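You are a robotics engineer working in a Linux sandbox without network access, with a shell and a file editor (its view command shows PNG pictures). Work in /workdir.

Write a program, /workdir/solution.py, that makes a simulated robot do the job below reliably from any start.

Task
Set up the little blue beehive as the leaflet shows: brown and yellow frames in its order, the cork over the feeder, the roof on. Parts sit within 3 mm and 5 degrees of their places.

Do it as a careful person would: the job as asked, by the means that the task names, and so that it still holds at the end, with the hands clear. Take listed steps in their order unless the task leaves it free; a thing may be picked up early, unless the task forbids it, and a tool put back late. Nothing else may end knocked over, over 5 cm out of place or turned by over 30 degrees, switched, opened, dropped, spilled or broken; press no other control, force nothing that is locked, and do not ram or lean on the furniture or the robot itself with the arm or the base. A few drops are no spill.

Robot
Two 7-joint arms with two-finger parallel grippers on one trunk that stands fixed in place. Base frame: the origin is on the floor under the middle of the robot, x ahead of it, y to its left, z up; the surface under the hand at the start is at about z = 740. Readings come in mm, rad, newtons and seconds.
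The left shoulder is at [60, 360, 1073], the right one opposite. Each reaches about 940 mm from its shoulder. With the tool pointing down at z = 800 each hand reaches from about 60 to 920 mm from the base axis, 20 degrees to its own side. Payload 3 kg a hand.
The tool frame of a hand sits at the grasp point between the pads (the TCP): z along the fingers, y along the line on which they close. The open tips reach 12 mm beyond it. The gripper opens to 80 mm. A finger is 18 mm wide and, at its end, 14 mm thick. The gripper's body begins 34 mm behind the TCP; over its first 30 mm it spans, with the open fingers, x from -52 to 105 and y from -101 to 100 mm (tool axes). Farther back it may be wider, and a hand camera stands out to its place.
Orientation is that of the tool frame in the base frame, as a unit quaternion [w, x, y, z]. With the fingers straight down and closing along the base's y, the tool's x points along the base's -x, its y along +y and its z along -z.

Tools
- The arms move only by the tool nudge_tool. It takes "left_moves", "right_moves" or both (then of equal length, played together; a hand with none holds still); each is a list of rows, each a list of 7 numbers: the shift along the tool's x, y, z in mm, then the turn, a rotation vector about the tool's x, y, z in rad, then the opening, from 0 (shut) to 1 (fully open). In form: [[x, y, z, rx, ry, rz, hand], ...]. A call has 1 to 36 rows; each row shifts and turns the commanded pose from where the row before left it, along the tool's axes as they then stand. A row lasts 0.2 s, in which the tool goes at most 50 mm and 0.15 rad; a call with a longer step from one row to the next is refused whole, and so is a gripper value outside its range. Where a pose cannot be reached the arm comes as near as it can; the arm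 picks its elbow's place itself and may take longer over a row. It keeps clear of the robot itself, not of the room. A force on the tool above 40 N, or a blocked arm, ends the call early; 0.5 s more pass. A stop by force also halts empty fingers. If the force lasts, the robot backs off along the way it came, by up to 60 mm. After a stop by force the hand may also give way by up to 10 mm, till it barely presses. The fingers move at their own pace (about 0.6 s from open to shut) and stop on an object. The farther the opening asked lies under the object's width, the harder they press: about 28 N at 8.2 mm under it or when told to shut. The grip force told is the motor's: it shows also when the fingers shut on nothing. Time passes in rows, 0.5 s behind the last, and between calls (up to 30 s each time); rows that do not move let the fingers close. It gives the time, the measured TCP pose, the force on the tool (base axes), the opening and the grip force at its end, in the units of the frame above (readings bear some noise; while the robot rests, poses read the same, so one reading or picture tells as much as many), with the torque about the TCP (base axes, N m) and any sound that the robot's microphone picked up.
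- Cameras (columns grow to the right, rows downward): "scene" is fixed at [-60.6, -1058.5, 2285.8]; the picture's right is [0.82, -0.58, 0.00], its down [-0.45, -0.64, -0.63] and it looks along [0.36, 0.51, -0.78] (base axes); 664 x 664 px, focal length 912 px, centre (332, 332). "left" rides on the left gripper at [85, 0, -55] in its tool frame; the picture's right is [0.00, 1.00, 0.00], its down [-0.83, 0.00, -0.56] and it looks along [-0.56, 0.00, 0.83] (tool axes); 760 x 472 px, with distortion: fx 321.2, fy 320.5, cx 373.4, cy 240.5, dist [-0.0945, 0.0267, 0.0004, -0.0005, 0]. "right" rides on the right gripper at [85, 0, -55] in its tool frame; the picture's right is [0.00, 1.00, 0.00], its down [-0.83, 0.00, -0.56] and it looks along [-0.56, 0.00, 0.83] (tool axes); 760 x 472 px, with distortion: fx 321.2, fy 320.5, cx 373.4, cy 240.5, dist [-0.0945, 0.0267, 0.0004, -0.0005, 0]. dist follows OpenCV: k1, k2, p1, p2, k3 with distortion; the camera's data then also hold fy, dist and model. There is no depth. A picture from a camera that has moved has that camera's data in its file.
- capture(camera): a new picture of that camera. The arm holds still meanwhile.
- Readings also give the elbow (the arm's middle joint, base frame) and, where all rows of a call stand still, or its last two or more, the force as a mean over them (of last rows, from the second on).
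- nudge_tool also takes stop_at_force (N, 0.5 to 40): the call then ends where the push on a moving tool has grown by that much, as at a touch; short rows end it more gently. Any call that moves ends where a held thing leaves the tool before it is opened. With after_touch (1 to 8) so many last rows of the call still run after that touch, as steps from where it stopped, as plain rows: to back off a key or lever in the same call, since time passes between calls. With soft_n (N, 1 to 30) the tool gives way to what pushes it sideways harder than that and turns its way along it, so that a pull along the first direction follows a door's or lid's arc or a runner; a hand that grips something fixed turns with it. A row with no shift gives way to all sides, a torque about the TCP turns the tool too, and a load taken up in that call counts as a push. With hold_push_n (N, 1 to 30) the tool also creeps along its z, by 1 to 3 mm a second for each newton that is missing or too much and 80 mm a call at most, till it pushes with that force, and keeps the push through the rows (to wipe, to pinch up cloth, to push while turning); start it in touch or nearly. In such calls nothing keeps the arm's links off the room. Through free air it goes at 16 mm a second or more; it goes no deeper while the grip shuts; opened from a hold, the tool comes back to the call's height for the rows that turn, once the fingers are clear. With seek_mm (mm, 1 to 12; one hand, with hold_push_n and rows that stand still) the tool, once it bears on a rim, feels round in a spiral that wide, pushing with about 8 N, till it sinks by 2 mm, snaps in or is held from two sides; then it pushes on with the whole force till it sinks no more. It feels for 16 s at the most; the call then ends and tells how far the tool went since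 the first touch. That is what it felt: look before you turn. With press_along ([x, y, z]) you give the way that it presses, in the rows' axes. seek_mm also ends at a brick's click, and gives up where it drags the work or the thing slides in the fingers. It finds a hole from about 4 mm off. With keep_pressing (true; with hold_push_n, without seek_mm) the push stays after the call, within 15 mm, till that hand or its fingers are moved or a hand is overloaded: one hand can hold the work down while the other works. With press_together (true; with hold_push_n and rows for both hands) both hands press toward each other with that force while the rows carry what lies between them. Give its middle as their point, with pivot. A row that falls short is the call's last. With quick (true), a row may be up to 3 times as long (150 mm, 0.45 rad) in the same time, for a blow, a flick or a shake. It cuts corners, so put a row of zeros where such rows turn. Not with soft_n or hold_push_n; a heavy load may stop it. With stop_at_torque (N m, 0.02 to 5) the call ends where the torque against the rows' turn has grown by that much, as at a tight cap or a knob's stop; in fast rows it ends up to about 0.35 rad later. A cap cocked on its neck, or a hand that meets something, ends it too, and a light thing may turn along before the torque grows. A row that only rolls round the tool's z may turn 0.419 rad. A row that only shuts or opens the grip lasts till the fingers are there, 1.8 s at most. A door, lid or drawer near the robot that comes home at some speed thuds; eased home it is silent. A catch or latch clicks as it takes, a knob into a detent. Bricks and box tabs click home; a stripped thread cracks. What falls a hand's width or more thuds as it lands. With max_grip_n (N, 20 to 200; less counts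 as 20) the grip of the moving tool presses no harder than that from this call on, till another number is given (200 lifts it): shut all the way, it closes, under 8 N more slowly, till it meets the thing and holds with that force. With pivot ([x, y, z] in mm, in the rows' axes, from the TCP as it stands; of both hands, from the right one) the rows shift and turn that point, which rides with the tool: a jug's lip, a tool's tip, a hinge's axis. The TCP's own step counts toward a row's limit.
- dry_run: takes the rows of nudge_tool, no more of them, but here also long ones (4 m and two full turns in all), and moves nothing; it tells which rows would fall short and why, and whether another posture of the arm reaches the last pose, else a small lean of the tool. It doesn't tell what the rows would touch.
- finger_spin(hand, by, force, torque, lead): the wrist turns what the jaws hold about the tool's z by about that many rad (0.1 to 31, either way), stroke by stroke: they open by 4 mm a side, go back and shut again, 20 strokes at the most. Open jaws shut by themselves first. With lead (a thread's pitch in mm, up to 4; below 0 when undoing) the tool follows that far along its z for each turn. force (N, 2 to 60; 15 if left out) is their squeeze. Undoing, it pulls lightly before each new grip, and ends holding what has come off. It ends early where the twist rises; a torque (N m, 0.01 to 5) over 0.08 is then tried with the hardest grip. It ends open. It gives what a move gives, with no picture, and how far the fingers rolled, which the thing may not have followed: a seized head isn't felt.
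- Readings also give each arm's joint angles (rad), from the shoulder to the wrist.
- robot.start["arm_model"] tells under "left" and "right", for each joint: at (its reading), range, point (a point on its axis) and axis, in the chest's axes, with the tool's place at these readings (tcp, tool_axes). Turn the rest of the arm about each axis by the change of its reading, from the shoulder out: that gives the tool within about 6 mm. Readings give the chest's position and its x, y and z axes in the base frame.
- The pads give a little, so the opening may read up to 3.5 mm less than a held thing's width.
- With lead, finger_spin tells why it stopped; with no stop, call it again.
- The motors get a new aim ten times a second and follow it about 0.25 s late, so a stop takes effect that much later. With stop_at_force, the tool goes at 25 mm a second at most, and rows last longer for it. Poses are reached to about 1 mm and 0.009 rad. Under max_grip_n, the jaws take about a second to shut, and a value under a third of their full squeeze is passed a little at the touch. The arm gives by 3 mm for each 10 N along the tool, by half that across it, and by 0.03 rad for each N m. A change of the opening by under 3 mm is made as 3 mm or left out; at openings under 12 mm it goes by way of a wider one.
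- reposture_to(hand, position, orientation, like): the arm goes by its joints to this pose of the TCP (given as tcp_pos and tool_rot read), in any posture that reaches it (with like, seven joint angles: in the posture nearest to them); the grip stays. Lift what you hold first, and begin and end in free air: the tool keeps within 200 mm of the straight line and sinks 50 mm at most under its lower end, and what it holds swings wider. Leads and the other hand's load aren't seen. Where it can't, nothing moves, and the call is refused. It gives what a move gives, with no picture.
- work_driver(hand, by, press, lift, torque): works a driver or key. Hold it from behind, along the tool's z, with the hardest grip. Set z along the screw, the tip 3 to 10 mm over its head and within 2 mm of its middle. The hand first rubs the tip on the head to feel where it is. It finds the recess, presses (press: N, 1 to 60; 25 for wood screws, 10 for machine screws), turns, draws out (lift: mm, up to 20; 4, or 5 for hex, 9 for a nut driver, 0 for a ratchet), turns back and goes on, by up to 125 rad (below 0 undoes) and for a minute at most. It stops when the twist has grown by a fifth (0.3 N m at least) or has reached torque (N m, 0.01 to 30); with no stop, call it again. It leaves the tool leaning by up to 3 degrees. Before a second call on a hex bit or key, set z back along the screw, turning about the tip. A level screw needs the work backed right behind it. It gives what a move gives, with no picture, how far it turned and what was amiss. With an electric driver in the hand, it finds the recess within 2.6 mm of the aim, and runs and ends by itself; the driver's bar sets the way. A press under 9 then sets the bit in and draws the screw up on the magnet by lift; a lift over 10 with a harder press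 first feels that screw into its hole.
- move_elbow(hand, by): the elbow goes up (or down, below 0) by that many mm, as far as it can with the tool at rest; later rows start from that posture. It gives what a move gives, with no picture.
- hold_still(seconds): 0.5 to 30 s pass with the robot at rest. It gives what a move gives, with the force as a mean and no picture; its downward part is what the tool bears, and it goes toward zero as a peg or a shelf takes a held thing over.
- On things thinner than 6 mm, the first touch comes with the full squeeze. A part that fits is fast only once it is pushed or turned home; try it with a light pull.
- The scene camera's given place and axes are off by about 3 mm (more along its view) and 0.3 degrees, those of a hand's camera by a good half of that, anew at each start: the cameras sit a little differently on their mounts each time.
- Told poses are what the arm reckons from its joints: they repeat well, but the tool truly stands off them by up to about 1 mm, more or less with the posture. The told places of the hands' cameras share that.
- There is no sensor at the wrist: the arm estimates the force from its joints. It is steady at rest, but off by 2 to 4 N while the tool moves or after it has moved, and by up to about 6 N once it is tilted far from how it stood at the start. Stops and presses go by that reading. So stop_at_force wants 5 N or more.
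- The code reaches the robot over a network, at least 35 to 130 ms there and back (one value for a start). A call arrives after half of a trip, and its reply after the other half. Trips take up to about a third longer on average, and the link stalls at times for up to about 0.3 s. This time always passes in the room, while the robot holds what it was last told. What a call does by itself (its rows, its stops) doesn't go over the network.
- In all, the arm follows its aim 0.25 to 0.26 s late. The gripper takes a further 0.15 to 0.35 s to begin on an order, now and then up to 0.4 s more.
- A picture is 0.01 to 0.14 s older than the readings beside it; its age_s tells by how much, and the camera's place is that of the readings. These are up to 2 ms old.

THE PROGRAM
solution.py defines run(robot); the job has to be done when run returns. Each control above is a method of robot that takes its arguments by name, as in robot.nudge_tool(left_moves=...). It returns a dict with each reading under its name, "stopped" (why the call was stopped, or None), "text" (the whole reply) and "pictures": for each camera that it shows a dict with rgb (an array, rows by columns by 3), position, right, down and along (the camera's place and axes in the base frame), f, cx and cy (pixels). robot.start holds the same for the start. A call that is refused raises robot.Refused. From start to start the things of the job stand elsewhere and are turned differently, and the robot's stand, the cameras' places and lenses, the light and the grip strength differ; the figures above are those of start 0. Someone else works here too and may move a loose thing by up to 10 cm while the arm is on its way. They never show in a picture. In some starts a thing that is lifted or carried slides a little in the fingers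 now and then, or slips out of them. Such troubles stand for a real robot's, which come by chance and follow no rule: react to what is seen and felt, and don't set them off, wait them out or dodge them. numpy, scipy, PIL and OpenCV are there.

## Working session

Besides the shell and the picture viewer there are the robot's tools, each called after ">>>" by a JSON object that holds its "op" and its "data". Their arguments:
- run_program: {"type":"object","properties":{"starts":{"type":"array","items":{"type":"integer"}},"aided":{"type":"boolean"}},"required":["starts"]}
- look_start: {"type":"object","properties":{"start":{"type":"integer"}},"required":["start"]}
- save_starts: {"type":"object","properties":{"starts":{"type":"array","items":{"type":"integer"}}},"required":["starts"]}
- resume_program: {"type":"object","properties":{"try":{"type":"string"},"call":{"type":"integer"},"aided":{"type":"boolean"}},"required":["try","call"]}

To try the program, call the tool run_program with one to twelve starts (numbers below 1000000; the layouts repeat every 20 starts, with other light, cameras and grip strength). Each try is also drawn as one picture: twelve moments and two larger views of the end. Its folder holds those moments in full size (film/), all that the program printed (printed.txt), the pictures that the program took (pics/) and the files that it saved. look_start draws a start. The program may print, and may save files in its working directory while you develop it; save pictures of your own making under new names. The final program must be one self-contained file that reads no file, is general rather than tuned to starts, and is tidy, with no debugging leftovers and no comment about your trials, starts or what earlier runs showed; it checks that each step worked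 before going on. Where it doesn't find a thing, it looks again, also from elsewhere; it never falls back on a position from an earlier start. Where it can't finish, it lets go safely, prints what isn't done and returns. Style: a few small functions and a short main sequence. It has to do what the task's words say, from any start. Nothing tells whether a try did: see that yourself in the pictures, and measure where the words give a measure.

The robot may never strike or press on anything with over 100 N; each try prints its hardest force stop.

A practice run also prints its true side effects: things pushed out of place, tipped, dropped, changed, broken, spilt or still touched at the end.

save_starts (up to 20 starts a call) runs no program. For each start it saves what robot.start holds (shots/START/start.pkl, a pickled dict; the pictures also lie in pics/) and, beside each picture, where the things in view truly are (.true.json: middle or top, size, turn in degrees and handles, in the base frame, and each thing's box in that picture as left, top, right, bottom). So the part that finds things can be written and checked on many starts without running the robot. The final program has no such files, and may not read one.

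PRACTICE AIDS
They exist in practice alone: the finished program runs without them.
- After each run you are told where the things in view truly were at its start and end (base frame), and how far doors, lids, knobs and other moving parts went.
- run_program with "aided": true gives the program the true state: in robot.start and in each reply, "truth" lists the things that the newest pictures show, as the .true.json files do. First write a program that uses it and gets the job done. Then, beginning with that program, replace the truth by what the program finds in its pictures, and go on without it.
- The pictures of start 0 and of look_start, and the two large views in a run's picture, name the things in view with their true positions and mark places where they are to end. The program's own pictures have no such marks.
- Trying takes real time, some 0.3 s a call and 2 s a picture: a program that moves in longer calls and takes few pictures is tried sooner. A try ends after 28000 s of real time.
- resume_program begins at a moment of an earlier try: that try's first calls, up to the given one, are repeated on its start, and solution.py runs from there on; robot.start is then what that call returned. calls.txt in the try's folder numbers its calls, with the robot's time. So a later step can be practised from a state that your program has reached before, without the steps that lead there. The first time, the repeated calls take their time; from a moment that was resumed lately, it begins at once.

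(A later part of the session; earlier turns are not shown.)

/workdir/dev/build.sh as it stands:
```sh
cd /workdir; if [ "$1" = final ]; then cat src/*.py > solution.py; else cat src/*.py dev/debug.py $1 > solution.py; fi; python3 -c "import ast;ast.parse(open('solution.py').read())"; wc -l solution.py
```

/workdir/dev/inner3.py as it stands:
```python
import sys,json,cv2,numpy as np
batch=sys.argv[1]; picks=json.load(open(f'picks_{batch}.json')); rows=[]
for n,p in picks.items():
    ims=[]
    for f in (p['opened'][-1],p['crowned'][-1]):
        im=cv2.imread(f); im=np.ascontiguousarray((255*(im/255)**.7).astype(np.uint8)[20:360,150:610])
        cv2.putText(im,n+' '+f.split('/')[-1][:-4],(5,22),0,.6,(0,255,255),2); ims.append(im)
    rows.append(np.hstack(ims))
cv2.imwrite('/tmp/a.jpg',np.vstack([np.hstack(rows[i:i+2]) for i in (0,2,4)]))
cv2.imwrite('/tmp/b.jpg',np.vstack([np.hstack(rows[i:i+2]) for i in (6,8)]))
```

>>> {"op": "run_program", "data": {"starts": [60,61,62,63,64,65,66,67,68,69,70,71]}}

```text
start 60: the program ran to its end; ended at 902 s after 430 calls; force stops 0; side effects: none; picture: runs/020_start60/film.png
truly, at the start (base frame, mm): yellow foundation frame middle [795.0, -425.0, 803.0], turned -90.0 degrees; brown comb frame middle [795.0, -305.0, 803.0], turned -90.0 degrees; yellow foundation frame middle [795.0, -465.0, 803.0], turned -90.0 degrees; brown comb frame middle [795.0, -345.0, 803.0], turned -90.0 degrees; brown comb frame middle [795.0, -385.0, 803.0], turned -90.0 degrees; yellow foundation frame middle [795.0, -505.0, 803.0], turned -90.0 degrees; hive feeder middle [526.0, -324.0, 783.0], turned -101.0 degrees; feeder lid middle [551.0, -568.0, 760.0], turned 162.0 degrees; entrance gate middle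 [683.0, -442.0, 773.0], turned 15.0 degrees; crown board middle [594.0, 313.0, 767.0], turned 127.0 degrees; queen cell plug middle [550.0, -490.0, 763.0], turned 83.0 degrees; cork bung middle [532.0, -420.0, 752.0], turned 65.0 degrees; hive roof middle [832.0, 230.0, 784.0], turned -90.0 degrees; hive body middle [687.0, -90.0, 818.0], turned -90.0 degrees
truly, at the end (base frame, mm): entrance gate middle [623.0, -89.0, 810.0], turned -90.0 degrees; hive roof middle [705.0, -88.0, 898.0], turned -90.0 degrees
Setback: the feeder is not where it was.
The hive is set up.

start 61: the program ran to its end; ended at 890 s after 425 calls; force stops 0; side effects: none; picture: runs/020_start61/film.png
truly, at the start (base frame, mm): yellow foundation frame middle [745.0, -325.0, 803.0], turned -90.0 degrees; brown comb frame middle [745.0, -205.0, 803.0], turned -90.0 degrees; yellow foundation frame middle [745.0, -365.0, 803.0], turned -90.0 degrees; brown comb frame middle [745.0, -245.0, 803.0], turned -90.0 degrees; brown comb frame middle [745.0, -285.0, 803.0], turned -90.0 degrees; yellow foundation frame middle [745.0, -405.0, 803.0], turned -90.0 degrees; hive feeder middle [541.0, -234.0, 789.0], turned -177.0 degrees; feeder lid middle [491.0, -6.0, 753.0], turned -178.0 degrees; entrance gate middle [614.0, -195.0, 757.0], turned 13.0 degrees; crown board middle [517.0, 352.0, 767.0], turned 57.0 degrees; queen cell plug middle [513.0, -355.0, 763.0], turned -175.0 degrees; cork bung middle [565.0, -415.0, 764.0], turned -90.0 degrees; hive roof middle [764.0, 390.0, 784.0], turned -90.0 degrees; hive body middle [637.0, 10.0, 818.0], turned -90.0 degrees; hive parts board middle [695.0, 10.0, 793.0], turned -90.0 degrees
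truly, at the end (base frame, mm): entrance gate middle [573.0, 11.0, 810.0], turned -90.0 degrees; hive roof middle [656.0, 11.0, 898.0], turned -90.0 degrees
The hive is set up.

start 62: the program ran to its end; ended at 764 s after 388 calls; force stops 0; side effects: none; picture: runs/020_start62/film.png
truly, at the start (base frame, mm): yellow foundation frame middle [845.0, -325.0, 803.0], turned -90.0 degrees; brown comb frame middle [845.0, -205.0, 803.0], turned -90.0 degrees; yellow foundation frame middle [845.0, -365.0, 803.0], turned -90.0 degrees; brown comb frame middle [845.0, -245.0, 803.0], turned -90.0 degrees; brown comb frame middle [845.0, -285.0, 803.0], turned -90.0 degrees; yellow foundation frame middle [845.0, -405.0, 803.0], turned -90.0 degrees; hive feeder middle [639.0, -220.0, 789.0], turned -180.0 degrees; feeder lid middle [567.0, -122.0, 753.0], turned 106.0 degrees; entrance gate middle [552.0, -227.0, 745.0], turned -133.0 degrees; crown board middle [633.0, 316.0, 767.0], turned -120.0 degrees; queen cell plug middle [583.0, -428.0, 763.0], turned -76.0 degrees; cork bung middle [680.0, -423.0, 764.0], turned -16.0 degrees; hive roof middle [882.0, 330.0, 784.0], turned -90.0 degrees; hive body middle [737.0, 10.0, 818.0], turned -90.0 degrees; hive parts board middle [795.0, 10.0, 793.0], turned -90.0 degrees
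truly, at the end (base frame, mm): entrance gate middle [673.0, 11.0, 810.0], turned -90.0 degrees; hive roof middle [755.0, 8.0, 898.0], turned -90.0 degrees
truly, parts that move: yellow gift box front wall turns from 90 (shut) to 0 (open) degrees: -0 at the start, -0 to -0 on the way, -0 at the end
The hive is set up.

start 63: the program ran to its end; ended at 918 s after 432 calls; force stops 0; side effects: none; picture: runs/020_start63/film.png
truly, at the start (base frame, mm): yellow foundation frame middle [745.0, -325.0, 803.0], turned -90.0 degrees; brown comb frame middle [745.0, -205.0, 803.0], turned -90.0 degrees; yellow foundation frame middle [745.0, -365.0, 803.0], turned -90.0 degrees; brown comb frame middle [745.0, -245.0, 803.0], turned -90.0 degrees; brown comb frame middle [745.0, -285.0, 803.0], turned -90.0 degrees; yellow foundation frame middle [745.0, -405.0, 803.0], turned -90.0 degrees; hive feeder middle [595.0, -190.0, 789.0], turned -90.0 degrees; feeder lid middle [479.0, -165.0, 756.0], turned 145.0 degrees; entrance gate middle [470.0, -306.0, 745.0], turned -34.0 degrees; crown board middle [551.0, 331.0, 767.0], turned -61.0 degrees; queen cell plug middle [527.0, -387.0, 765.0], turned -89.0 degrees; cork bung middle [570.0, -417.0, 764.0], turned -84.0 degrees; hive roof middle [782.0, 330.0, 784.0], turned -90.0 degrees; hive body middle [637.0, 10.0, 818.0], turned -90.0 degrees; hive parts board middle [695.0, 10.0, 793.0], turned -90.0 degrees
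truly, at the end (base frame, mm): entrance gate middle [574.0, 12.0, 810.0], turned -90.0 degrees; hive roof middle [655.0, 12.0, 898.0], turned -90.0 degrees
Setback: the feeder is not where it was.
The hive is set up.

start 64: the program ran to its end; ended at 777 s after 392 calls; force stops 0; side effects: none; picture: runs/020_start64/film.png
truly, at the start (base frame, mm): yellow foundation frame middle [795.0, -275.0, 803.0], turned -90.0 degrees; brown comb frame middle [795.0, -155.0, 803.0], turned -90.0 degrees; yellow foundation frame middle [795.0, -315.0, 803.0], turned -90.0 degrees; brown comb frame middle [795.0, -195.0, 803.0], turned -90.0 degrees; brown comb frame middle [795.0, -235.0, 803.0], turned -90.0 degrees; yellow foundation frame middle [795.0, -355.0, 803.0], turned -90.0 degrees; hive feeder middle [642.0, -114.0, 789.0], turned 89.0 degrees; feeder lid middle [578.0, -200.0, 765.0], turned 112.0 degrees; entrance gate middle [585.0, -461.0, 745.0], turned 13.0 degrees; crown board middle [556.0, 377.0, 765.0], turned -96.0 degrees; queen cell plug middle [586.0, -328.0, 775.0], turned -113.0 degrees; cork bung middle [523.0, -341.0, 752.0], turned -160.0 degrees; hive roof middle [832.0, 380.0, 784.0], turned -90.0 degrees; hive body middle [687.0, 60.0, 818.0], turned -90.0 degrees
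truly, at the end (base frame, mm): entrance gate middle [624.0, 62.0, 810.0], turned -90.0 degrees; hive roof middle [705.0, 63.0, 898.0], turned -90.0 degrees
The hive is set up.

start 65: the program ran to its end; ended at 797 s after 390 calls; force stops 0; side effects: none; picture: runs/020_start65/film.png
truly, at the start (base frame, mm): yellow foundation frame middle [745.0, -325.0, 803.0], turned -90.0 degrees; brown comb frame middle [745.0, -205.0, 803.0], turned -90.0 degrees; yellow foundation frame middle [745.0, -365.0, 803.0], turned -90.0 degrees; brown comb frame middle [745.0, -245.0, 803.0], turned -90.0 degrees; brown comb frame middle [745.0, -285.0, 803.0], turned -90.0 degrees; yellow foundation frame middle [745.0, -405.0, 803.0], turned -90.0 degrees; hive feeder middle [480.0, -48.0, 784.0], turned 122.0 degrees; feeder lid middle [580.0, -175.0, 765.0], turned -100.0 degrees; entrance gate middle [592.0, -453.0, 753.0], turned -174.0 degrees; crown board middle [512.0, 330.0, 766.0], turned -161.0 degrees; queen cell plug middle [531.0, -388.0, 775.0], turned 32.0 degrees; cork bung middle [474.0, -438.0, 752.0], turned -91.0 degrees; hive roof middle [782.0, 330.0, 784.0], turned -90.0 degrees; hive body middle [637.0, 10.0, 818.0], turned -90.0 degrees; hive parts board middle [695.0, 10.0, 793.0], turned -90.0 degrees
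truly, at the end (base frame, mm): entrance gate middle [574.0, 12.0, 810.0], turned -90.0 degrees; hive roof middle [656.0, 14.0, 898.0], turned -90.0 degrees
The hive is set up.

start 66: the program ran to its end; ended at 965 s after 451 calls; force stops 0; side effects: none; picture: runs/020_start66/film.png
truly, at the start (base frame, mm): yellow foundation frame middle [795.0, -375.0, 803.0], turned -90.0 degrees; brown comb frame middle [795.0, -255.0, 803.0], turned -90.0 degrees; yellow foundation frame middle [795.0, -415.0, 803.0], turned -90.0 degrees; brown comb frame middle [795.0, -295.0, 803.0], turned -90.0 degrees; brown comb frame middle [795.0, -335.0, 803.0], turned -90.0 degrees; yellow foundation frame middle [795.0, -455.0, 803.0], turned -90.0 degrees; hive feeder middle [683.0, -236.0, 789.0], turned 4.0 degrees; feeder lid middle [549.0, -320.0, 761.0], turned 110.0 degrees; entrance gate middle [695.0, -343.0, 763.0], turned -63.0 degrees; crown board middle [589.0, 219.0, 767.0], turned -14.0 degrees; queen cell plug middle [526.0, -388.0, 763.0], turned 138.0 degrees; cork bung middle [599.0, -441.0, 764.0], turned 167.0 degrees; hive roof middle [832.0, 280.0, 784.0], turned -90.0 degrees; hive body middle [687.0, -40.0, 818.0], turned -90.0 degrees
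truly, at the end (base frame, mm): entrance gate middle [624.0, -38.0, 810.0], turned -89.0 degrees; hive roof middle [706.0, -38.0, 898.0], turned -90.0 degrees
The hive is set up.

start 67: the program ran to its end; ended at 925 s after 416 calls; force stops 0; side effects: none; picture: runs/020_start67/film.png
truly, at the start (base frame, mm): yellow foundation frame middle [745.0, -225.0, 803.0], turned -90.0 degrees; brown comb frame middle [745.0, -105.0, 803.0], turned -90.0 degrees; yellow foundation frame middle [745.0, -265.0, 803.0], turned -90.0 degrees; brown comb frame middle [745.0, -145.0, 803.0], turned -90.0 degrees; brown comb frame middle [745.0, -185.0, 803.0], turned -90.0 degrees; yellow foundation frame middle [745.0, -305.0, 803.0], turned -90.0 degrees; hive feeder middle [629.0, -116.0, 789.0], turned 150.0 degrees; feeder lid middle [467.0, -153.0, 753.0], turned -83.0 degrees; entrance gate middle [624.0, -275.0, 797.0], turned -90.0 degrees; crown board middle [517.0, 415.0, 767.0], turned -95.0 degrees; queen cell plug middle [496.0, -319.0, 763.0], turned -133.0 degrees; cork bung middle [559.0, -297.0, 764.0], turned -25.0 degrees; hive roof middle [782.0, 430.0, 784.0], turned -90.0 degrees; hive body middle [637.0, 110.0, 818.0], turned -90.0 degrees; hive parts board middle [695.0, 110.0, 793.0], turned -90.0 degrees
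truly, at the end (base frame, mm): entrance gate middle [574.0, 112.0, 810.0], turned -90.0 degrees; hive roof middle [656.0, 113.0, 898.0], turned -90.0 degrees
truly, parts that move: yellow gift box front wall turns from 90 (shut) to 0 (open) degrees: -0 at the start, -0 to -0 on the way, -0 at the end
Setback: the brown frame did not come up with the fingers.
The hive is set up.

start 68: the program ran to its end; ended at 968 s after 451 calls; force stops 1, the hardest at 40 N; side effects: none; picture: runs/020_start68/film.png
truly, at the start (base frame, mm): yellow foundation frame middle [845.0, -325.0, 803.0], turned -90.0 degrees; brown comb frame middle [845.0, -205.0, 803.0], turned -90.0 degrees; yellow foundation frame middle [845.0, -365.0, 803.0], turned -90.0 degrees; brown comb frame middle [845.0, -245.0, 803.0], turned -90.0 degrees; brown comb frame middle [845.0, -285.0, 803.0], turned -90.0 degrees; yellow foundation frame middle [845.0, -405.0, 803.0], turned -90.0 degrees; hive feeder middle [579.0, -199.0, 777.0], turned 165.0 degrees; feeder lid middle [699.0, -281.0, 765.0], turned 76.0 degrees; entrance gate middle [644.0, -433.0, 757.0], turned 27.0 degrees; crown board middle [643.0, 309.0, 767.0], turned 119.0 degrees; queen cell plug middle [691.0, -376.0, 775.0], turned -170.0 degrees; cork bung middle [576.0, -351.0, 752.0], turned -168.0 degrees; hive roof middle [882.0, 330.0, 784.0], turned -90.0 degrees; hive body middle [737.0, 10.0, 818.0], turned -90.0 degrees
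truly, at the end (base frame, mm): entrance gate middle [673.0, 11.0, 810.0], turned -90.0 degrees; hive roof middle [756.0, 10.0, 898.0], turned -90.0 degrees
Setback: the roof is not where it was.
The hive is set up.

start 69: the program ran to its end; ended at 1007 s after 454 calls; force stops 0; side effects: none; picture: runs/020_start69/film.png
truly, at the start (base frame, mm): yellow foundation frame middle [745.0, -275.0, 803.0], turned -90.0 degrees; brown comb frame middle [745.0, -155.0, 803.0], turned -90.0 degrees; yellow foundation frame middle [745.0, -315.0, 803.0], turned -90.0 degrees; brown comb frame middle [745.0, -195.0, 803.0], turned -90.0 degrees; brown comb frame middle [745.0, -235.0, 803.0], turned -90.0 degrees; yellow foundation frame middle [745.0, -355.0, 803.0], turned -90.0 degrees; hive feeder middle [479.0, -125.0, 784.0], turned -64.0 degrees; feeder lid middle [625.0, -419.0, 762.0], turned 67.0 degrees; entrance gate middle [516.0, -208.0, 753.0], turned 90.0 degrees; crown board middle [520.0, 432.0, 767.0], turned -57.0 degrees; queen cell plug middle [492.0, -362.0, 763.0], turned -139.0 degrees; cork bung middle [479.0, -303.0, 752.0], turned -31.0 degrees; hive roof middle [782.0, 380.0, 784.0], turned -90.0 degrees; hive body middle [637.0, 60.0, 818.0], turned -90.0 degrees; hive parts board middle [695.0, 60.0, 793.0], turned -90.0 degrees
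truly, at the end (base frame, mm): entrance gate middle [574.0, 62.0, 810.0], turned -90.0 degrees; hive roof middle [655.0, 62.0, 898.0], turned -90.0 degrees
Setback: the feeder is not where it was.
Setback: the brown frame did not come up with the fingers.
Setback: the fingers missed the entrance gate.
The hive is set up.

start 70: the program ran to its end; ended at 787 s after 389 calls; force stops 1, the hardest at 40 N; side effects: none; picture: runs/020_start70/film.png
truly, at the start (base frame, mm): yellow foundation frame middle [845.0, -375.0, 803.0], turned -90.0 degrees; brown comb frame middle [845.0, -255.0, 803.0], turned -90.0 degrees; yellow foundation frame middle [845.0, -415.0, 803.0], turned -90.0 degrees; brown comb frame middle [845.0, -295.0, 803.0], turned -90.0 degrees; brown comb frame middle [845.0, -335.0, 803.0], turned -90.0 degrees; yellow foundation frame middle [845.0, -455.0, 803.0], turned -90.0 degrees; hive feeder middle [696.0, -240.0, 789.0], turned -90.0 degrees; feeder lid middle [623.0, -319.0, 765.0], turned 116.0 degrees; entrance gate middle [613.0, -182.0, 753.0], turned 66.0 degrees; crown board middle [592.0, 235.0, 765.0], turned -170.0 degrees; queen cell plug middle [595.0, -418.0, 763.0], turned 22.0 degrees; cork bung middle [632.0, -487.0, 764.0], turned -79.0 degrees; hive roof middle [868.0, 333.0, 784.0], turned 97.0 degrees; hive body middle [737.0, -40.0, 818.0], turned -90.0 degrees; hive parts board middle [795.0, -40.0, 793.0], turned -90.0 degrees
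truly, at the end (base frame, mm): entrance gate middle [674.0, -39.0, 810.0], turned -90.0 degrees; hive roof middle [755.0, -39.0, 898.0], turned 90.0 degrees
The hive is set up.

start 71: the program ran to its end; ended at 742 s after 376 calls; force stops 0; side effects: none; picture: runs/020_start71/film.png
truly, at the start (base frame, mm): yellow foundation frame middle [745.0, -375.0, 803.0], turned -90.0 degrees; brown comb frame middle [745.0, -255.0, 803.0], turned -90.0 degrees; yellow foundation frame middle [745.0, -415.0, 803.0], turned -90.0 degrees; brown comb frame middle [745.0, -295.0, 803.0], turned -90.0 degrees; brown comb frame middle [745.0, -335.0, 803.0], turned -90.0 degrees; yellow foundation frame middle [745.0, -455.0, 803.0], turned -90.0 degrees; hive feeder middle [635.0, -253.0, 789.0], turned -13.0 degrees; feeder lid middle [491.0, -322.0, 760.0], turned -89.0 degrees; entrance gate middle [624.0, -425.0, 797.0], turned -90.0 degrees; crown board middle [591.0, 315.0, 767.0], turned -77.0 degrees; queen cell plug middle [576.0, -354.0, 775.0], turned -115.0 degrees; cork bung middle [502.0, -412.0, 752.0], turned 135.0 degrees; hive roof middle [782.0, 280.0, 784.0], turned -90.0 degrees; hive body middle [637.0, -40.0, 818.0], turned -90.0 degrees; hive parts board middle [695.0, -40.0, 793.0], turned -90.0 degrees
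truly, at the end (base frame, mm): entrance gate middle [574.0, -39.0, 810.0], turned -90.0 degrees; hive roof middle [655.0, -39.0, 898.0], turned -90.0 degrees
The hive is set up.
```

```bash
cd /workdir; for n in 68 70; do echo == $n; grep -v -E "^[0-9]+ [0-9.]+ s (nudge_tool|capture|dry_run)$" runs/020_start$n/calls.txt | head; ls runs/020_start$n; cat runs/020_start$n/printed.txt; done; cd dev; export OMP_NUM_THREADS=1; echo '{"60":[705,-88,0],"61":[656,11,0],"62":[755,9,0],"63":[655,12,0],"64":[705,63,0],"65":[656,13,0],"66":[706,-38,0],"67":[656,113,0],"68":[756,10,0],"69":[655,62,0],"70":[755,-39,0],"71":[655,-39,0]}' > roofs_020.json; python3 inner2.py 020 > /tmp/picks.txt; sed -i 's/for i in (6,8)/for i in range(6,len(rows),2)/' inner3.py; python3 inner3.py 020; python3 measure2.py 020 | sed -E "s/\[('[0-9]+_[a-z]+',? ?)+\]//"
```

```text
== 68
calls.txt
film
film.png
pics
printed.txt
solution.py
Setback: the roof is not where it was.
The hive is set up.
== 70
calls.txt
film
film.png
pics
printed.txt
solution.py
The hive is set up.
60  hive [ 1.2 -0.8 -0.3] fe(0.7,1.4,0.1;0.8) br(-1.1,0.9,0.7;0.7) br(-0.3,-0.3,0.4;0.4) br(-0.5,0.8,0.3;0.1) ye(0.6,-0.2,0.7;0.4) ye(0.7,-0.0,-0.3;1.0) ye(0.5,-0.3,-0.2;1.1) en(-1.4,-0.0,-0.4;1.6)
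60  cr(-1.3,0.7,1.3;0.2) co(-1.4,1.2,1.7;1.3) qu(-0.4,1.1,0.9;1.9)
61  hive [-0.8 -0.7  0.3] fe(0.0,1.6,1.5;0.5) br(-1.0,-0.3,0.6;0.4) br(-0.3,0.3,0.5;0.4) br(-1.0,-0.6,1.0;0.7) ye(0.1,-0.9,0.2;0.8) ye(0.6,-0.2,-0.0;0.6) ye(0.2,-0.3,0.2;0.4) en(-0.3,-0.4,0.9;0.4)
61  cr(0.6,0.6,1.3;0.1) co(0.2,1.1,1.0;2.6) qu(-0.1,1.2,0.8;0.8)
62  hive [-0.7  1.9  0.2] fe(0.4,1.6,1.1;0.5) br(-0.1,0.1,0.8;1.8) br(-0.3,0.6,-0.1;0.9) br(0.1,-0.2,0.3;1.1) ye(-0.7,-1.3,1.7;1.8) ye(-0.2,-0.4,0.2;1.7) ye(1.0,-0.0,0.1;0.7) en(-0.8,0.5,0.0;0.9)
62  cr(-0.4,-0.7,0.7;0.1) co(-0.1,-0.4,0.7;1.3) qu(-0.5,-0.4,0.2;1.2)
63  hive [-0.3 -1.   0.2] fe(-0.8,0.1,1.8;0.6) br(-0.8,0.3,0.6;0.4) br(-0.5,0.4,0.4;0.4) br(-0.8,0.2,0.9;1.5) ye(0.9,-0.4,0.5;0.7) ye(1.1,-0.4,0.1;0.6) ye(-0.2,0.6,0.4;0.7) en(-0.4,0.4,0.7;0.8)
63  cr(0.3,-0.6,0.8;0.1) co(0.2,0.4,0.7;1.6) qu(1.1,-0.8,0.5;1.2)
64  hive [ 1.7 -2.   0.3] fe(1.3,1.0,0.9;0.3) br(-0.6,0.1,0.7;1.7) br(-0.8,0.6,1.3;2.4) br(-0.7,1.0,0.6;0.6) ye(0.4,0.3,0.3;0.5) ye(-0.8,0.2,1.2;0.8) ye(0.1,0.1,-0.2;0.7) en(-0.3,1.1,-0.1;0.8)
64  cr(-0.8,0.8,1.1;0.4) co(0.9,0.6,0.5;2.3) qu(-1.8,0.4,0.8;1.3)
65  hive [-0.1 -1.5 -0.3] fe(-0.4,2.0,1.4;0.7) br(-1.0,0.1,1.0;0.3) br(-0.6,0.5,0.7;0.5) br(-0.2,0.4,-0.0;1.4) ye(0.8,-0.5,-0.2;0.4) ye(0.8,0.4,0.5;0.4) ye(-1.1,0.9,0.5;2.9) en(-0.5,0.0,0.6;0.3)
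65  cr(0.6,-0.1,1.5;0.4) co(1.1,0.4,1.8;2.8) qu(1.7,1.0,1.1;0.8)
66  hive [-0.2 -1.3  0.1] fe(0.4,-0.8,0.5;1.6) br(-0.8,-0.1,0.9;0.5) br(-0.5,-0.4,0.3;0.2) br(-0.3,0.6,0.3;1.6) ye(-0.6,-0.6,0.9;1.1) ye(-0.0,0.1,0.6;0.8) ye(0.5,0.0,-0.1;0.5) en(0.1,0.4,0.5;1.0)
66  cr(0.3,-0.4,1.2;0.3) co(-0.4,0.0,1.4;2.0) qu(0.4,-0.2,0.7;1.1)
67  hive [-1.8 -2.4 -0.2] fe(0.3,-0.9,1.0;0.2) br(-0.6,0.3,0.3;1.9) br(-0.8,-0.2,0.6;0.6) br(-0.8,0.9,0.5;0.5) ye(-0.8,-0.2,-0.4;0.4) ye(0.6,-0.1,-0.4;0.4) ye(0.9,-0.7,-0.6;0.9) en(-0.7,0.2,0.1;1.2)
67  cr(-0.8,0.3,1.4;0.2) co(-0.5,-0.4,1.0;1.9) qu(-1.1,0.9,0.7;1.7)
68  hive [-0.9  1.2  0.1] fe(0.5,1.9,1.1;0.6) br(-0.1,0.6,0.6;0.7) br(-1.0,1.3,1.2;0.7) br(-0.8,0.1,-0.1;0.7) ye(0.5,0.3,-0.3;0.9) ye(-0.8,1.3,2.1;1.2) ye(0.4,0.9,-1.0;1.3) en(-1.3,1.6,0.3;2.4)
68  cr(-0.7,1.4,1.4;0.5) co(0.3,0.7,0.5;2.4) qu(0.6,1.4,0.8;0.8)
69  hive [-0.4 -0.4  0.2] fe(-0.2,0.3,0.7;0.4) br(-0.7,0.0,0.5;0.5) br(-0.6,0.3,0.3;0.8) br(0.1,0.4,-1.0;0.7) ye(-0.2,-0.2,0.7;0.8) ye(-0.7,0.4,1.1;1.5) ye(-1.0,-0.6,-0.7;1.9) en(-0.4,-0.0,-0.7;1.1)
69  cr(0.5,-0.3,0.9;0.2) co(0.2,-1.0,0.6;2.3) qu(0.7,0.5,0.3;0.6)
70  hive [-1.   0.8  0.2] fe(0.2,2.2,0.9;0.3) br(-0.8,0.8,-0.1;0.4) br(-0.7,-0.5,0.4;1.1) br(-0.9,0.4,0.2;1.8) ye(0.4,-0.0,-0.1;1.2) ye(0.4,0.1,-0.6;1.6) ye(0.4,-0.5,-0.6;1.9) en(0.0,-0.5,0.0;0.6)
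70  cr(-1.5,-0.3,1.0;0.2) co(-0.4,0.4,0.3;1.0) qu(-2.2,-0.3,0.8;1.2)
71  hive [ 0.8 -0.   0.3] fe(-0.4,1.7,0.4;0.4) br(-0.6,-0.0,0.5;0.2) br(-0.4,0.2,0.2;0.4) br(0.0,0.8,0.1;0.6) ye(0.3,-0.3,0.6;0.7) ye(1.0,-0.5,-0.5;0.6) ye(0.4,-0.3,-0.9;1.1) en(-0.3,0.1,-0.0;0.7)
71  cr(-0.6,-0.5,0.6;0.1) co(-0.5,0.4,0.6;0.8) qu(-0.5,0.6,0.3;1.5)
```

View /tmp/a.jpg

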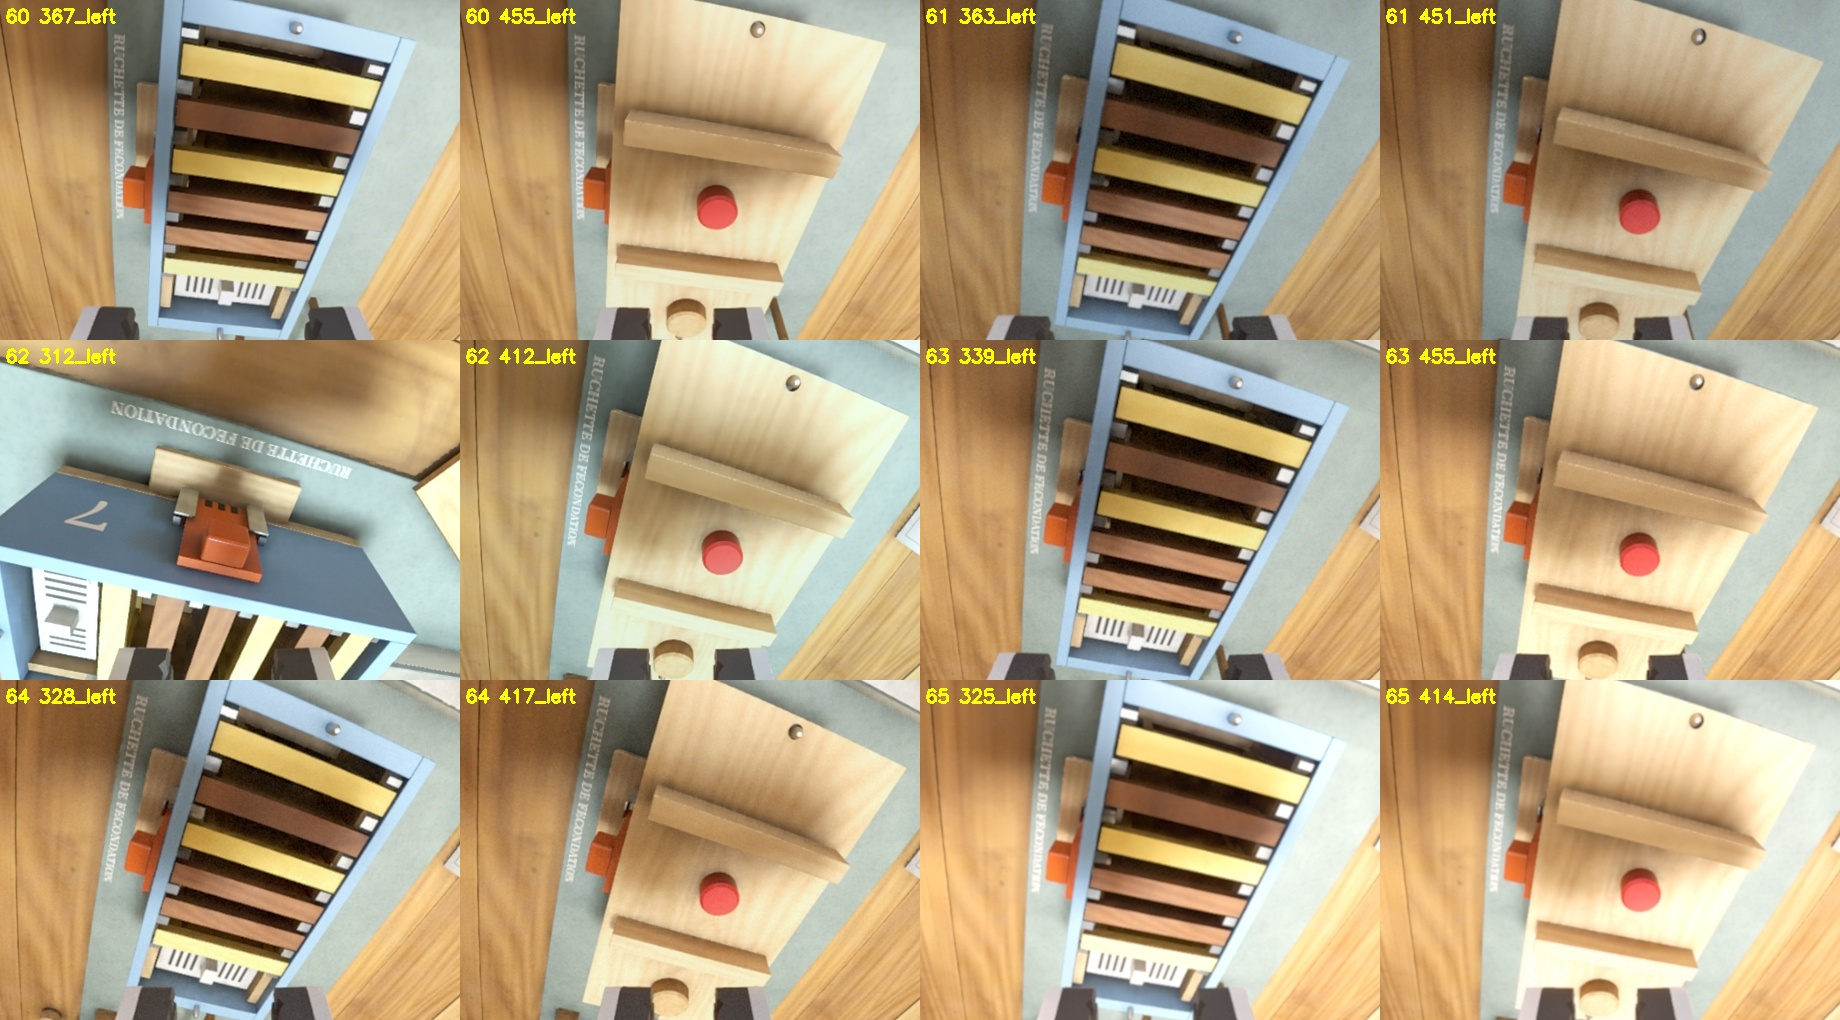

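View /tmp/b.jpg

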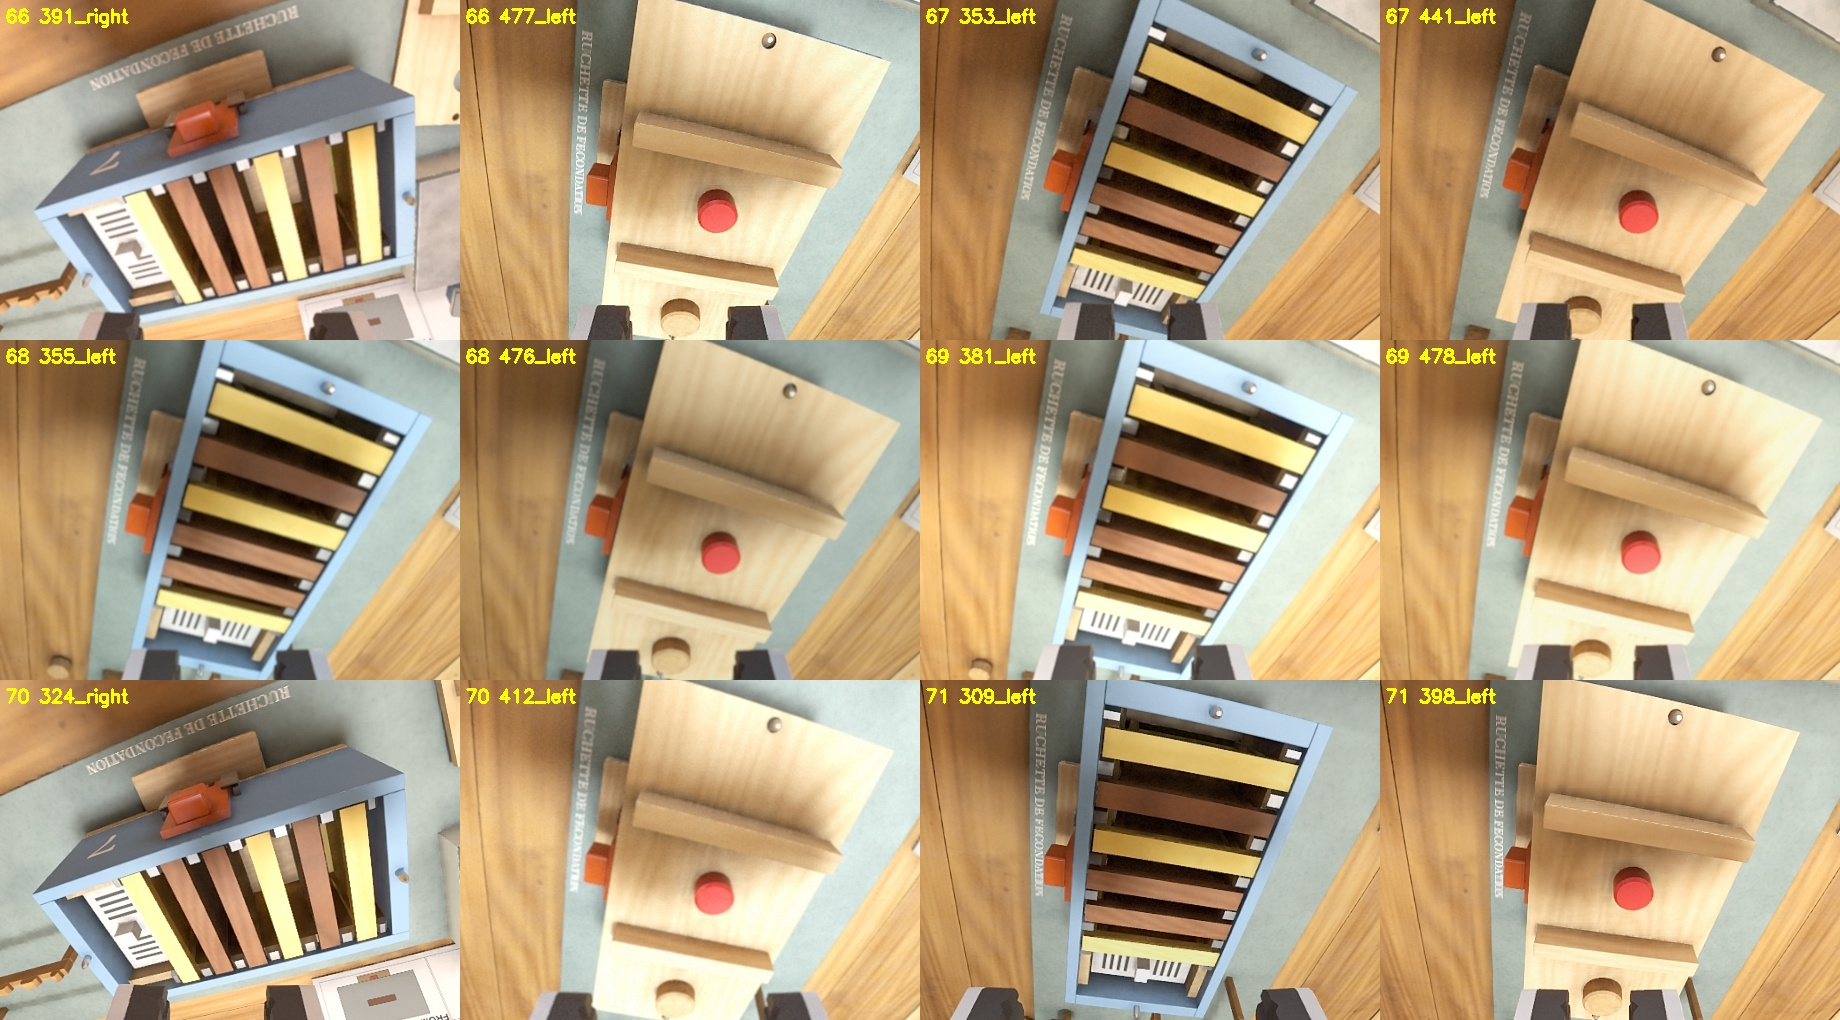

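```bash
cd /workdir && python3 - <<'EOF'
import numpy as np
def load(p):
    r=[l.split() for l in open(p) if l[0].isdigit()]
    t=np.array([float(x[1]) for x in r]); return [x[3] for x in r],np.diff(t,prepend=0),t
a,da,_=load('runs/019_start50/calls.txt'); b,db,t=load('runs/020_start70/calls.txt')
print(len(a),len(b),a==b)
for i in range(len(b)):
    if a[i]==b[i]=='nudge_tool' and a[i-1]!='capture' and abs(da[i]-db[i])>.35: print(i+1,a[i-2:i+3]==b[i-2:i+3],round(da[i],1),round(db[i],1),t[i])
print('tail 70',[(i+1,b[i][0],round(db[i],1)) for i in range(362,389)])
c,dc,_=load('runs/020_start68/calls.txt'); print('tail 68',[(i+1,c[i][0],round(dc[i],1)) for i in range(395,451)])
EOF
cat dev/debug.py | head -70; cat dev/resume.py | head -30
```

```text
389 389 True
174 True 1.5 1.1 360.1
188 True 3.3 2.9 388.8
316 True 2.0 1.4 647.1
338 True 2.4 2.8 688.3
354 True 3.0 3.8 718.9
tail 70 [(363, 'd', np.float64(2.7)), (364, 'd', np.float64(0.1)), (365, 'n', np.float64(3.3)), (366, 'c', np.float64(0.1)), (367, 'n', np.float64(3.8)), (368, 'c', np.float64(0.1)), (369, 'n', np.float64(4.3)), (370, 'n', np.float64(3.8)), (371, 'c', np.float64(0.1)), (372, 'n', np.float64(2.5)), (373, 'n', np.float64(1.4)), (374, 'n', np.float64(2.4)), (375, 'n', np.float64(3.2)), (376, 'c', np.float64(0.1)), (377, 'n', np.float64(1.3)), (378, 'n', np.float64(1.5)), (379, 'c', np.float64(0.0)), (380, 'n', np.float64(1.4)), (381, 'n', np.float64(2.5)), (382, 'c', np.float64(0.1)), (383, 'n', np.float64(1.7)), (384, 'n', np.float64(2.2)), (385, 'n', np.float64(2.2)), (386, 'c', np.float64(0.1)), (387, 'n', np.float64(3.8)), (388, 'c', np.float64(0.0)), (389, 'n', np.float64(5.4))]
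tail 68 [(396, 'n', np.float64(3.2)), (397, 'c', np.float64(0.0)), (398, 'n', np.float64(3.9)), (399, 'c', np.float64(0.1)), (400, 'n', np.float64(3.9)), (401, 'n', np.float64(3.7)), (402, 'c', np.float64(0.1)), (403, 'n', np.float64(3.8)), (404, 'c', np.float64(0.1)), (405, 'n', np.float64(4.3)), (406, 'c', np.float64(0.1)), (407, 'n', np.float64(17.2)), (408, 'c', np.float64(0.1)), (409, 'n', np.float64(2.6)), (410, 'c', np.float64(0.1)), (411, 'n', np.float64(6.1)), (412, 'n', np.float64(2.4)), (413, 'c', np.float64(0.1)), (414, 'n', np.float64(2.6)), (415, 'c', np.float64(0.1)), (416, 'n', np.float64(6.1)), (417, 'n', np.float64(3.6)), (418, 'c', np.float64(0.1)), (419, 'n', np.float64(4.2)), (420, 'c', np.float64(0.1)), (421, 'n', np.float64(18.9)), (422, 'c', np.float64(0.1)), (423, 'n', np.float64(4.2)), (424, 'c', np.float64(0.1)), (425, 'd', np.float64(2.6)), (426, 'd', np.float64(0.1)), (427, 'n', np.float64(3.2)), (428, 'c', np.float64(0.0)), (429, 'n', np.float64(3.9)), (430, 'c', np.float64(0.1)), (431, 'n', np.float64(3.6)), (432, 'n', np.float64(3.7)), (433, 'c', np.float64(0.0)), (434, 'n', np.float64(2.6)), (435, 'n', np.float64(1.4)), (436, 'n', np.float64(2.4)), (437, 'n', np.float64(3.0)), (438, 'c', np.float64(0.1)), (439, 'n', np.float64(1.8)), (440, 'n', np.float64(1.6)), (441, 'c', np.float64(0.1)), (442, 'n', np.float64(1.8)), (443, 'n', np.float64(2.5)), (444, 'c', np.float64(0.1)), (445, 'n', np.float64(2.1)), (446, 'n', np.float64(2.2)), (447, 'n', np.float64(2.0)), (448, 'c', np.float64(0.1)), (449, 'n', np.float64(3.9)), (450, 'c', np.float64(0.1)), (451, 'n', np.float64(5.0))]


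# ---- development logging
import pickle, time, traceback
np.set_printoptions(suppress=True, precision=1, linewidth=200)
_LOG = open('log.txt', 'w'); _TRUTH = []; _T0 = time.time(); _N = [0]; _STATE = {}
_NAME = {'feeder': 'hive feeder', 'cork': 'cork bung', 'roof': 'hive roof', 'hive': 'hive body', 'brown frame': 'brown comb frame', 'yellow frame': 'yellow foundation frame', 'board': 'hive parts board'}
def _log(*a): print(f'{time.time()-_T0:4.0f}s #{_N[0]}', *a, file=_LOG, flush=True)
def _err(t):
    c = [t.middle - x['centre'] for x in _TRUTH if x['name'] == _NAME.get(t.name, t.name) and 'centre' in x]
    return 'err ' + str(min(c, key=np.linalg.norm).round(1)) if c else ''
def _shot(view, items, label):
    px = [view.project(apply(p, view.edges_of(t.shape, p, _STATE['job'].others(t))[0])) for t, p in items]
    im = np.ascontiguousarray((255 * (view.image / 255) ** .8).astype(np.uint8)[:, :, ::-1])
    for q, col in zip(px, ((255, 0, 255), (0, 255, 0), (255, 255, 0))):
        for a in q: cv2.circle(im, tuple(np.int32(a * 16)), 12, col, -1, cv2.LINE_AA, 4)
    cv2.putText(im, f'{view.n} {label}', (5, 22), 0, .7, (0, 255, 255), 2)
    cv2.imwrite(f'v{view.n:03d}.jpg', im)
class _Robot:
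    def __init__(s, r): s.r = r; s.start = r.start; s.Refused = r.Refused; s.pics = 0
    def __getattr__(s, k):
        def f(**kw):
            out = getattr(s.r, k)(**kw); _N[0] += 1
            if k == 'capture': _TRUTH[:] = out.get('truth', []); s.pics += 1; _STATE['pic'] = out['pictures'][kw['camera']]
            if k == 'nudge_tool' and out['stopped']: _log('   STOP', out['stopped'].replace('the force on the tool changed by as much as was asked', 'touch').split(';')[0], kw.get('stop_at_force'))
            if k == 'nudge_tool' and 'short' in out['text']: _log('   SHORT', [l for l in out['text'].split('\n') if 'short' in l])
            if k == 'nudge_tool' and 'sound' in out['text']: _log('   SOUND', [l for l in out['text'].split('\n') if 'sound' in l])
            if k == 'dry_run' and 'short' in out['text']: _log('   dry', out['text'][:150])
            if k == 'reposture_to': _log('   REPOSTURE', out[kw['hand'] + '_joint angles'])
            return out
        return f
def _wrap(cls, name, after=None, before=None):
    f = getattr(cls, name)
    def g(s, *a, **k):
        if before: before(s, *a, **k)
        try: r = f(s, *a, **k)
        except Trouble as e:
            if not hasattr(e, 'told'): _log('TROUBLE in', name, str(e)[:110]); e.told = 1
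            raise
        if after: after(s, r, *a, **k)
        return r
    setattr(cls, name, g)
def _all(j): return (j.hive, j.board, *j.parts)
def _look(s, v, *a):
    v.n = s.robot.pics; _STATE['views'] = (_STATE.get('views', []) + [v])[-2:]
    job = _STATE['job']; pic = dict(_STATE['pic']); pic['rgb'] = cv2.imencode('.png', pic['rgb'])[1]
    pickle.dump(dict(pic=pic, mount=s.mount, tool=s.tool, width=s.width, call=_N[0], truth=list(_TRUTH), arm=s.name, joints=s.reading[s.name + '_joint angles'], places=[t.place for t in _all(job)]), open(f'v{v.n:03d}.pkl', 'wb'))
_wrap(Arm, 'look', _look)
_wrap(Arm, 'unwind', before=lambda s: _log('   UNWIND', s.name, s.reading[s.name + '_joint angles'], s.tool[:3, 3]))
def _q(s, t, views): m = rate(t, t.place, views, s.others(t)); return f'q{m.quality:.2f}/{m.shown:.0f}'
def _pre(s, t, *a, **k): _STATE['before'] = t.middle
def _follow(s, r, t, views, *a, **k):
    if t.name != 'hive' or not r or rate(t, t.place, views, s.others(t)).quality < .4 or np.linalg.norm(t.middle - _STATE['before']) > 1.5: _log(f'   v{views[-1].n} follow', t.name, '' if r else 'FALSE', _q(s, t, views), 'moved', t.middle - _STATE['before'], _err(t))
    if (t.name != 'hive' and not t.fitted) or not r:
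        for v in views: _shot(v, [(t, t.place), (s.hive, s.hive.place)], 'follow ' + t.name)
_wrap(Job, 'follow', _follow, _pre)
def _locate(tag):
    def f(s, r, t, *a):
        vs = _STATE['views']; e = untwist(off_seat(t)) if t.base.place is not None else np.full(6, 99); _log(f'v{vs[-1].n} {tag}', t.name, '' if r else 'FALSE', _q(s, t, vs), t.middle, 'tilt', round(angle(t.place[:3, 2], Z)), _err(t), e if np.linalg.norm(e[:3]) < 40 else '')
        for v in vs: _shot(v, [(t, t.place), (s.hive, s.hive.place)], tag + ' ' + t.name)
    return f
_wrap(Job, 'locate', _locate('LOCATE')); _wrap(Job, 'sits', _locate('SITS'))
_wrap(Job, 'examine', lambda s, r, t, *a: _log(f'  v{_STATE["views"][-1].n} examine q{r.quality:.2f}/{r.shown:.0f}', apply(r.place, t.shape.middle)[0]) if r.quality < BEYOND_DOUBT else 0)
def _dump(s, name): pickle.dump(dict(call=_N[0], places=[t.place for t in _all(s)], fitted=[t.fitted for t in _all(s)], mounts=[a.mount for a in s.arms], postures=[a.posture for a in s.arms]), open(name, 'wb'))
def _survey(s, r):
    _log('SURVEY', s.hive.place[:3, 3], s.board.place[:3, 3], [untwist(a.mount) for a in s.arms])
    pickle.dump([t.place for t in _all(s)], open('places.pkl', 'wb')); _STATE['surveyed'] = 1
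_wrap(Job, 'survey', _survey)
_wrap(Job, 'install', before=lambda s, t: _dump(s, f'state{s.parts.index(t)}.pkl'))
_wrap(Job, 'find', lambda s, r, t, v: _log('FIND', t.name, apply(r, t.shape.middle)[0], round(angle(r[:3, 2], Z))) if 'surveyed' in _STATE else 0)
"usage: resume.py RUN K  -> builds solution.py that goes on at part K; prints the call to resume at"
import sys,pickle,os,base64
raw=open(f'/workdir/runs/{sys.argv[1]}/state{sys.argv[2]}.pkl','rb').read(); d=pickle.loads(raw)
open('/tmp/resume_extra.py','w').write(f'''
import base64
_SAVED = pickle.loads(base64.b64decode({base64.b64encode(raw)!r}))
def _restore(s):
    for t, p, f in zip(_all(s), _SAVED['places'], _SAVED['fitted']): t.place, t.fitted = p, f
    for a, m, q in zip(s.arms, _SAVED['mounts'], _SAVED['postures']): a.mount, a.posture, a.opening = m, q, a.width
    _N[0] = _SAVED['call']; _STATE['surveyed'] = 1
Job.survey = _restore
_install = Job.install
Job.install = lambda s, p: None if p.fitted else _install(s, p)
''')
os.system('sh /workdir/dev/build.sh /tmp/resume_extra.py'); print('call',d['call'])
```

```bash
cd /workdir && sh dev/build.sh && python3 -m py_compile solution.py && wc -l solution.py
```

```text
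1435 solution.py
1435 solution.py
```

>>> {"op": "run_program", "data": {"starts": [68,70], "aided": true}}

```text
start 68: the program ran to its end; ended at 864 s after 420 calls; force stops 0; side effects: none; picture: runs/021_start68/film.png
truly, at the start (base frame, mm): yellow foundation frame middle [845.0, -325.0, 803.0], turned -90.0 degrees; brown comb frame middle [845.0, -205.0, 803.0], turned -90.0 degrees; yellow foundation frame middle [845.0, -365.0, 803.0], turned -90.0 degrees; brown comb frame middle [845.0, -245.0, 803.0], turned -90.0 degrees; brown comb frame middle [845.0, -285.0, 803.0], turned -90.0 degrees; yellow foundation frame middle [845.0, -405.0, 803.0], turned -90.0 degrees; hive feeder middle [579.0, -199.0, 777.0], turned 165.0 degrees; feeder lid middle [699.0, -281.0, 765.0], turned 76.0 degrees; entrance gate middle [644.0, -433.0, 757.0], turned 27.0 degrees; crown board middle [643.0, 309.0, 767.0], turned 119.0 degrees; queen cell plug middle [691.0, -376.0, 775.0], turned -170.0 degrees; cork bung middle [576.0, -351.0, 752.0], turned -168.0 degrees; hive roof middle [882.0, 330.0, 784.0], turned -90.0 degrees; hive body middle [737.0, 10.0, 818.0], turned -90.0 degrees
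truly, at the end (base frame, mm): entrance gate middle [674.0, 14.0, 810.0], turned -90.0 degrees; hive roof middle [756.0, 12.0, 898.0], turned -90.0 degrees
The hive is set up.

start 70: the program ran to its end; ended at 818 s after 406 calls; force stops 0; side effects: none; picture: runs/021_start70/film.png
truly, at the start (base frame, mm): yellow foundation frame middle [845.0, -375.0, 803.0], turned -90.0 degrees; brown comb frame middle [845.0, -255.0, 803.0], turned -90.0 degrees; yellow foundation frame middle [845.0, -415.0, 803.0], turned -90.0 degrees; brown comb frame middle [845.0, -295.0, 803.0], turned -90.0 degrees; brown comb frame middle [845.0, -335.0, 803.0], turned -90.0 degrees; yellow foundation frame middle [845.0, -455.0, 803.0], turned -90.0 degrees; hive feeder middle [696.0, -240.0, 789.0], turned -90.0 degrees; feeder lid middle [623.0, -319.0, 765.0], turned 116.0 degrees; entrance gate middle [613.0, -182.0, 753.0], turned 66.0 degrees; crown board middle [592.0, 235.0, 765.0], turned -170.0 degrees; queen cell plug middle [595.0, -418.0, 763.0], turned 22.0 degrees; cork bung middle [632.0, -487.0, 764.0], turned -79.0 degrees; hive roof middle [868.0, 333.0, 784.0], turned 97.0 degrees; hive body middle [737.0, -40.0, 818.0], turned -90.0 degrees; hive parts board middle [795.0, -40.0, 793.0], turned -90.0 degrees
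truly, at the end (base frame, mm): entrance gate middle [673.0, -39.0, 810.0], turned -90.0 degrees; hive roof middle [755.0, -37.0, 898.0], turned 90.0 degrees
Setback: the roof is not where it was.
The hive is set up.
```

```bash
cd /workdir && cp dev/solution_clean_1.py solution.py; for n in 68 70; do echo == $n; grep -n -E "STOP" runs/021_start$n/log.txt | grep -v "touch" | cut -c1-200; grep -B4 -A4 -E "STOP" runs/021_start$n/log.txt | grep -B4 -A4 -E "STOP.*(40|exceed|limit|over)" | cut -c1-200; done
```

```text
== 68
== 70
```

```bash
cd /workdir && cat > solution.py <<'EOF'
def run(robot):
    s = robot.start
    print({k: s.get(k) for k in ("time", "stopped", "left_tcp_pos", "right_tcp_pos", "left_ft_force", "right_ft_force", "left_grip_width", "right_grip_width")})
EOF
```

```text
(no output)
```

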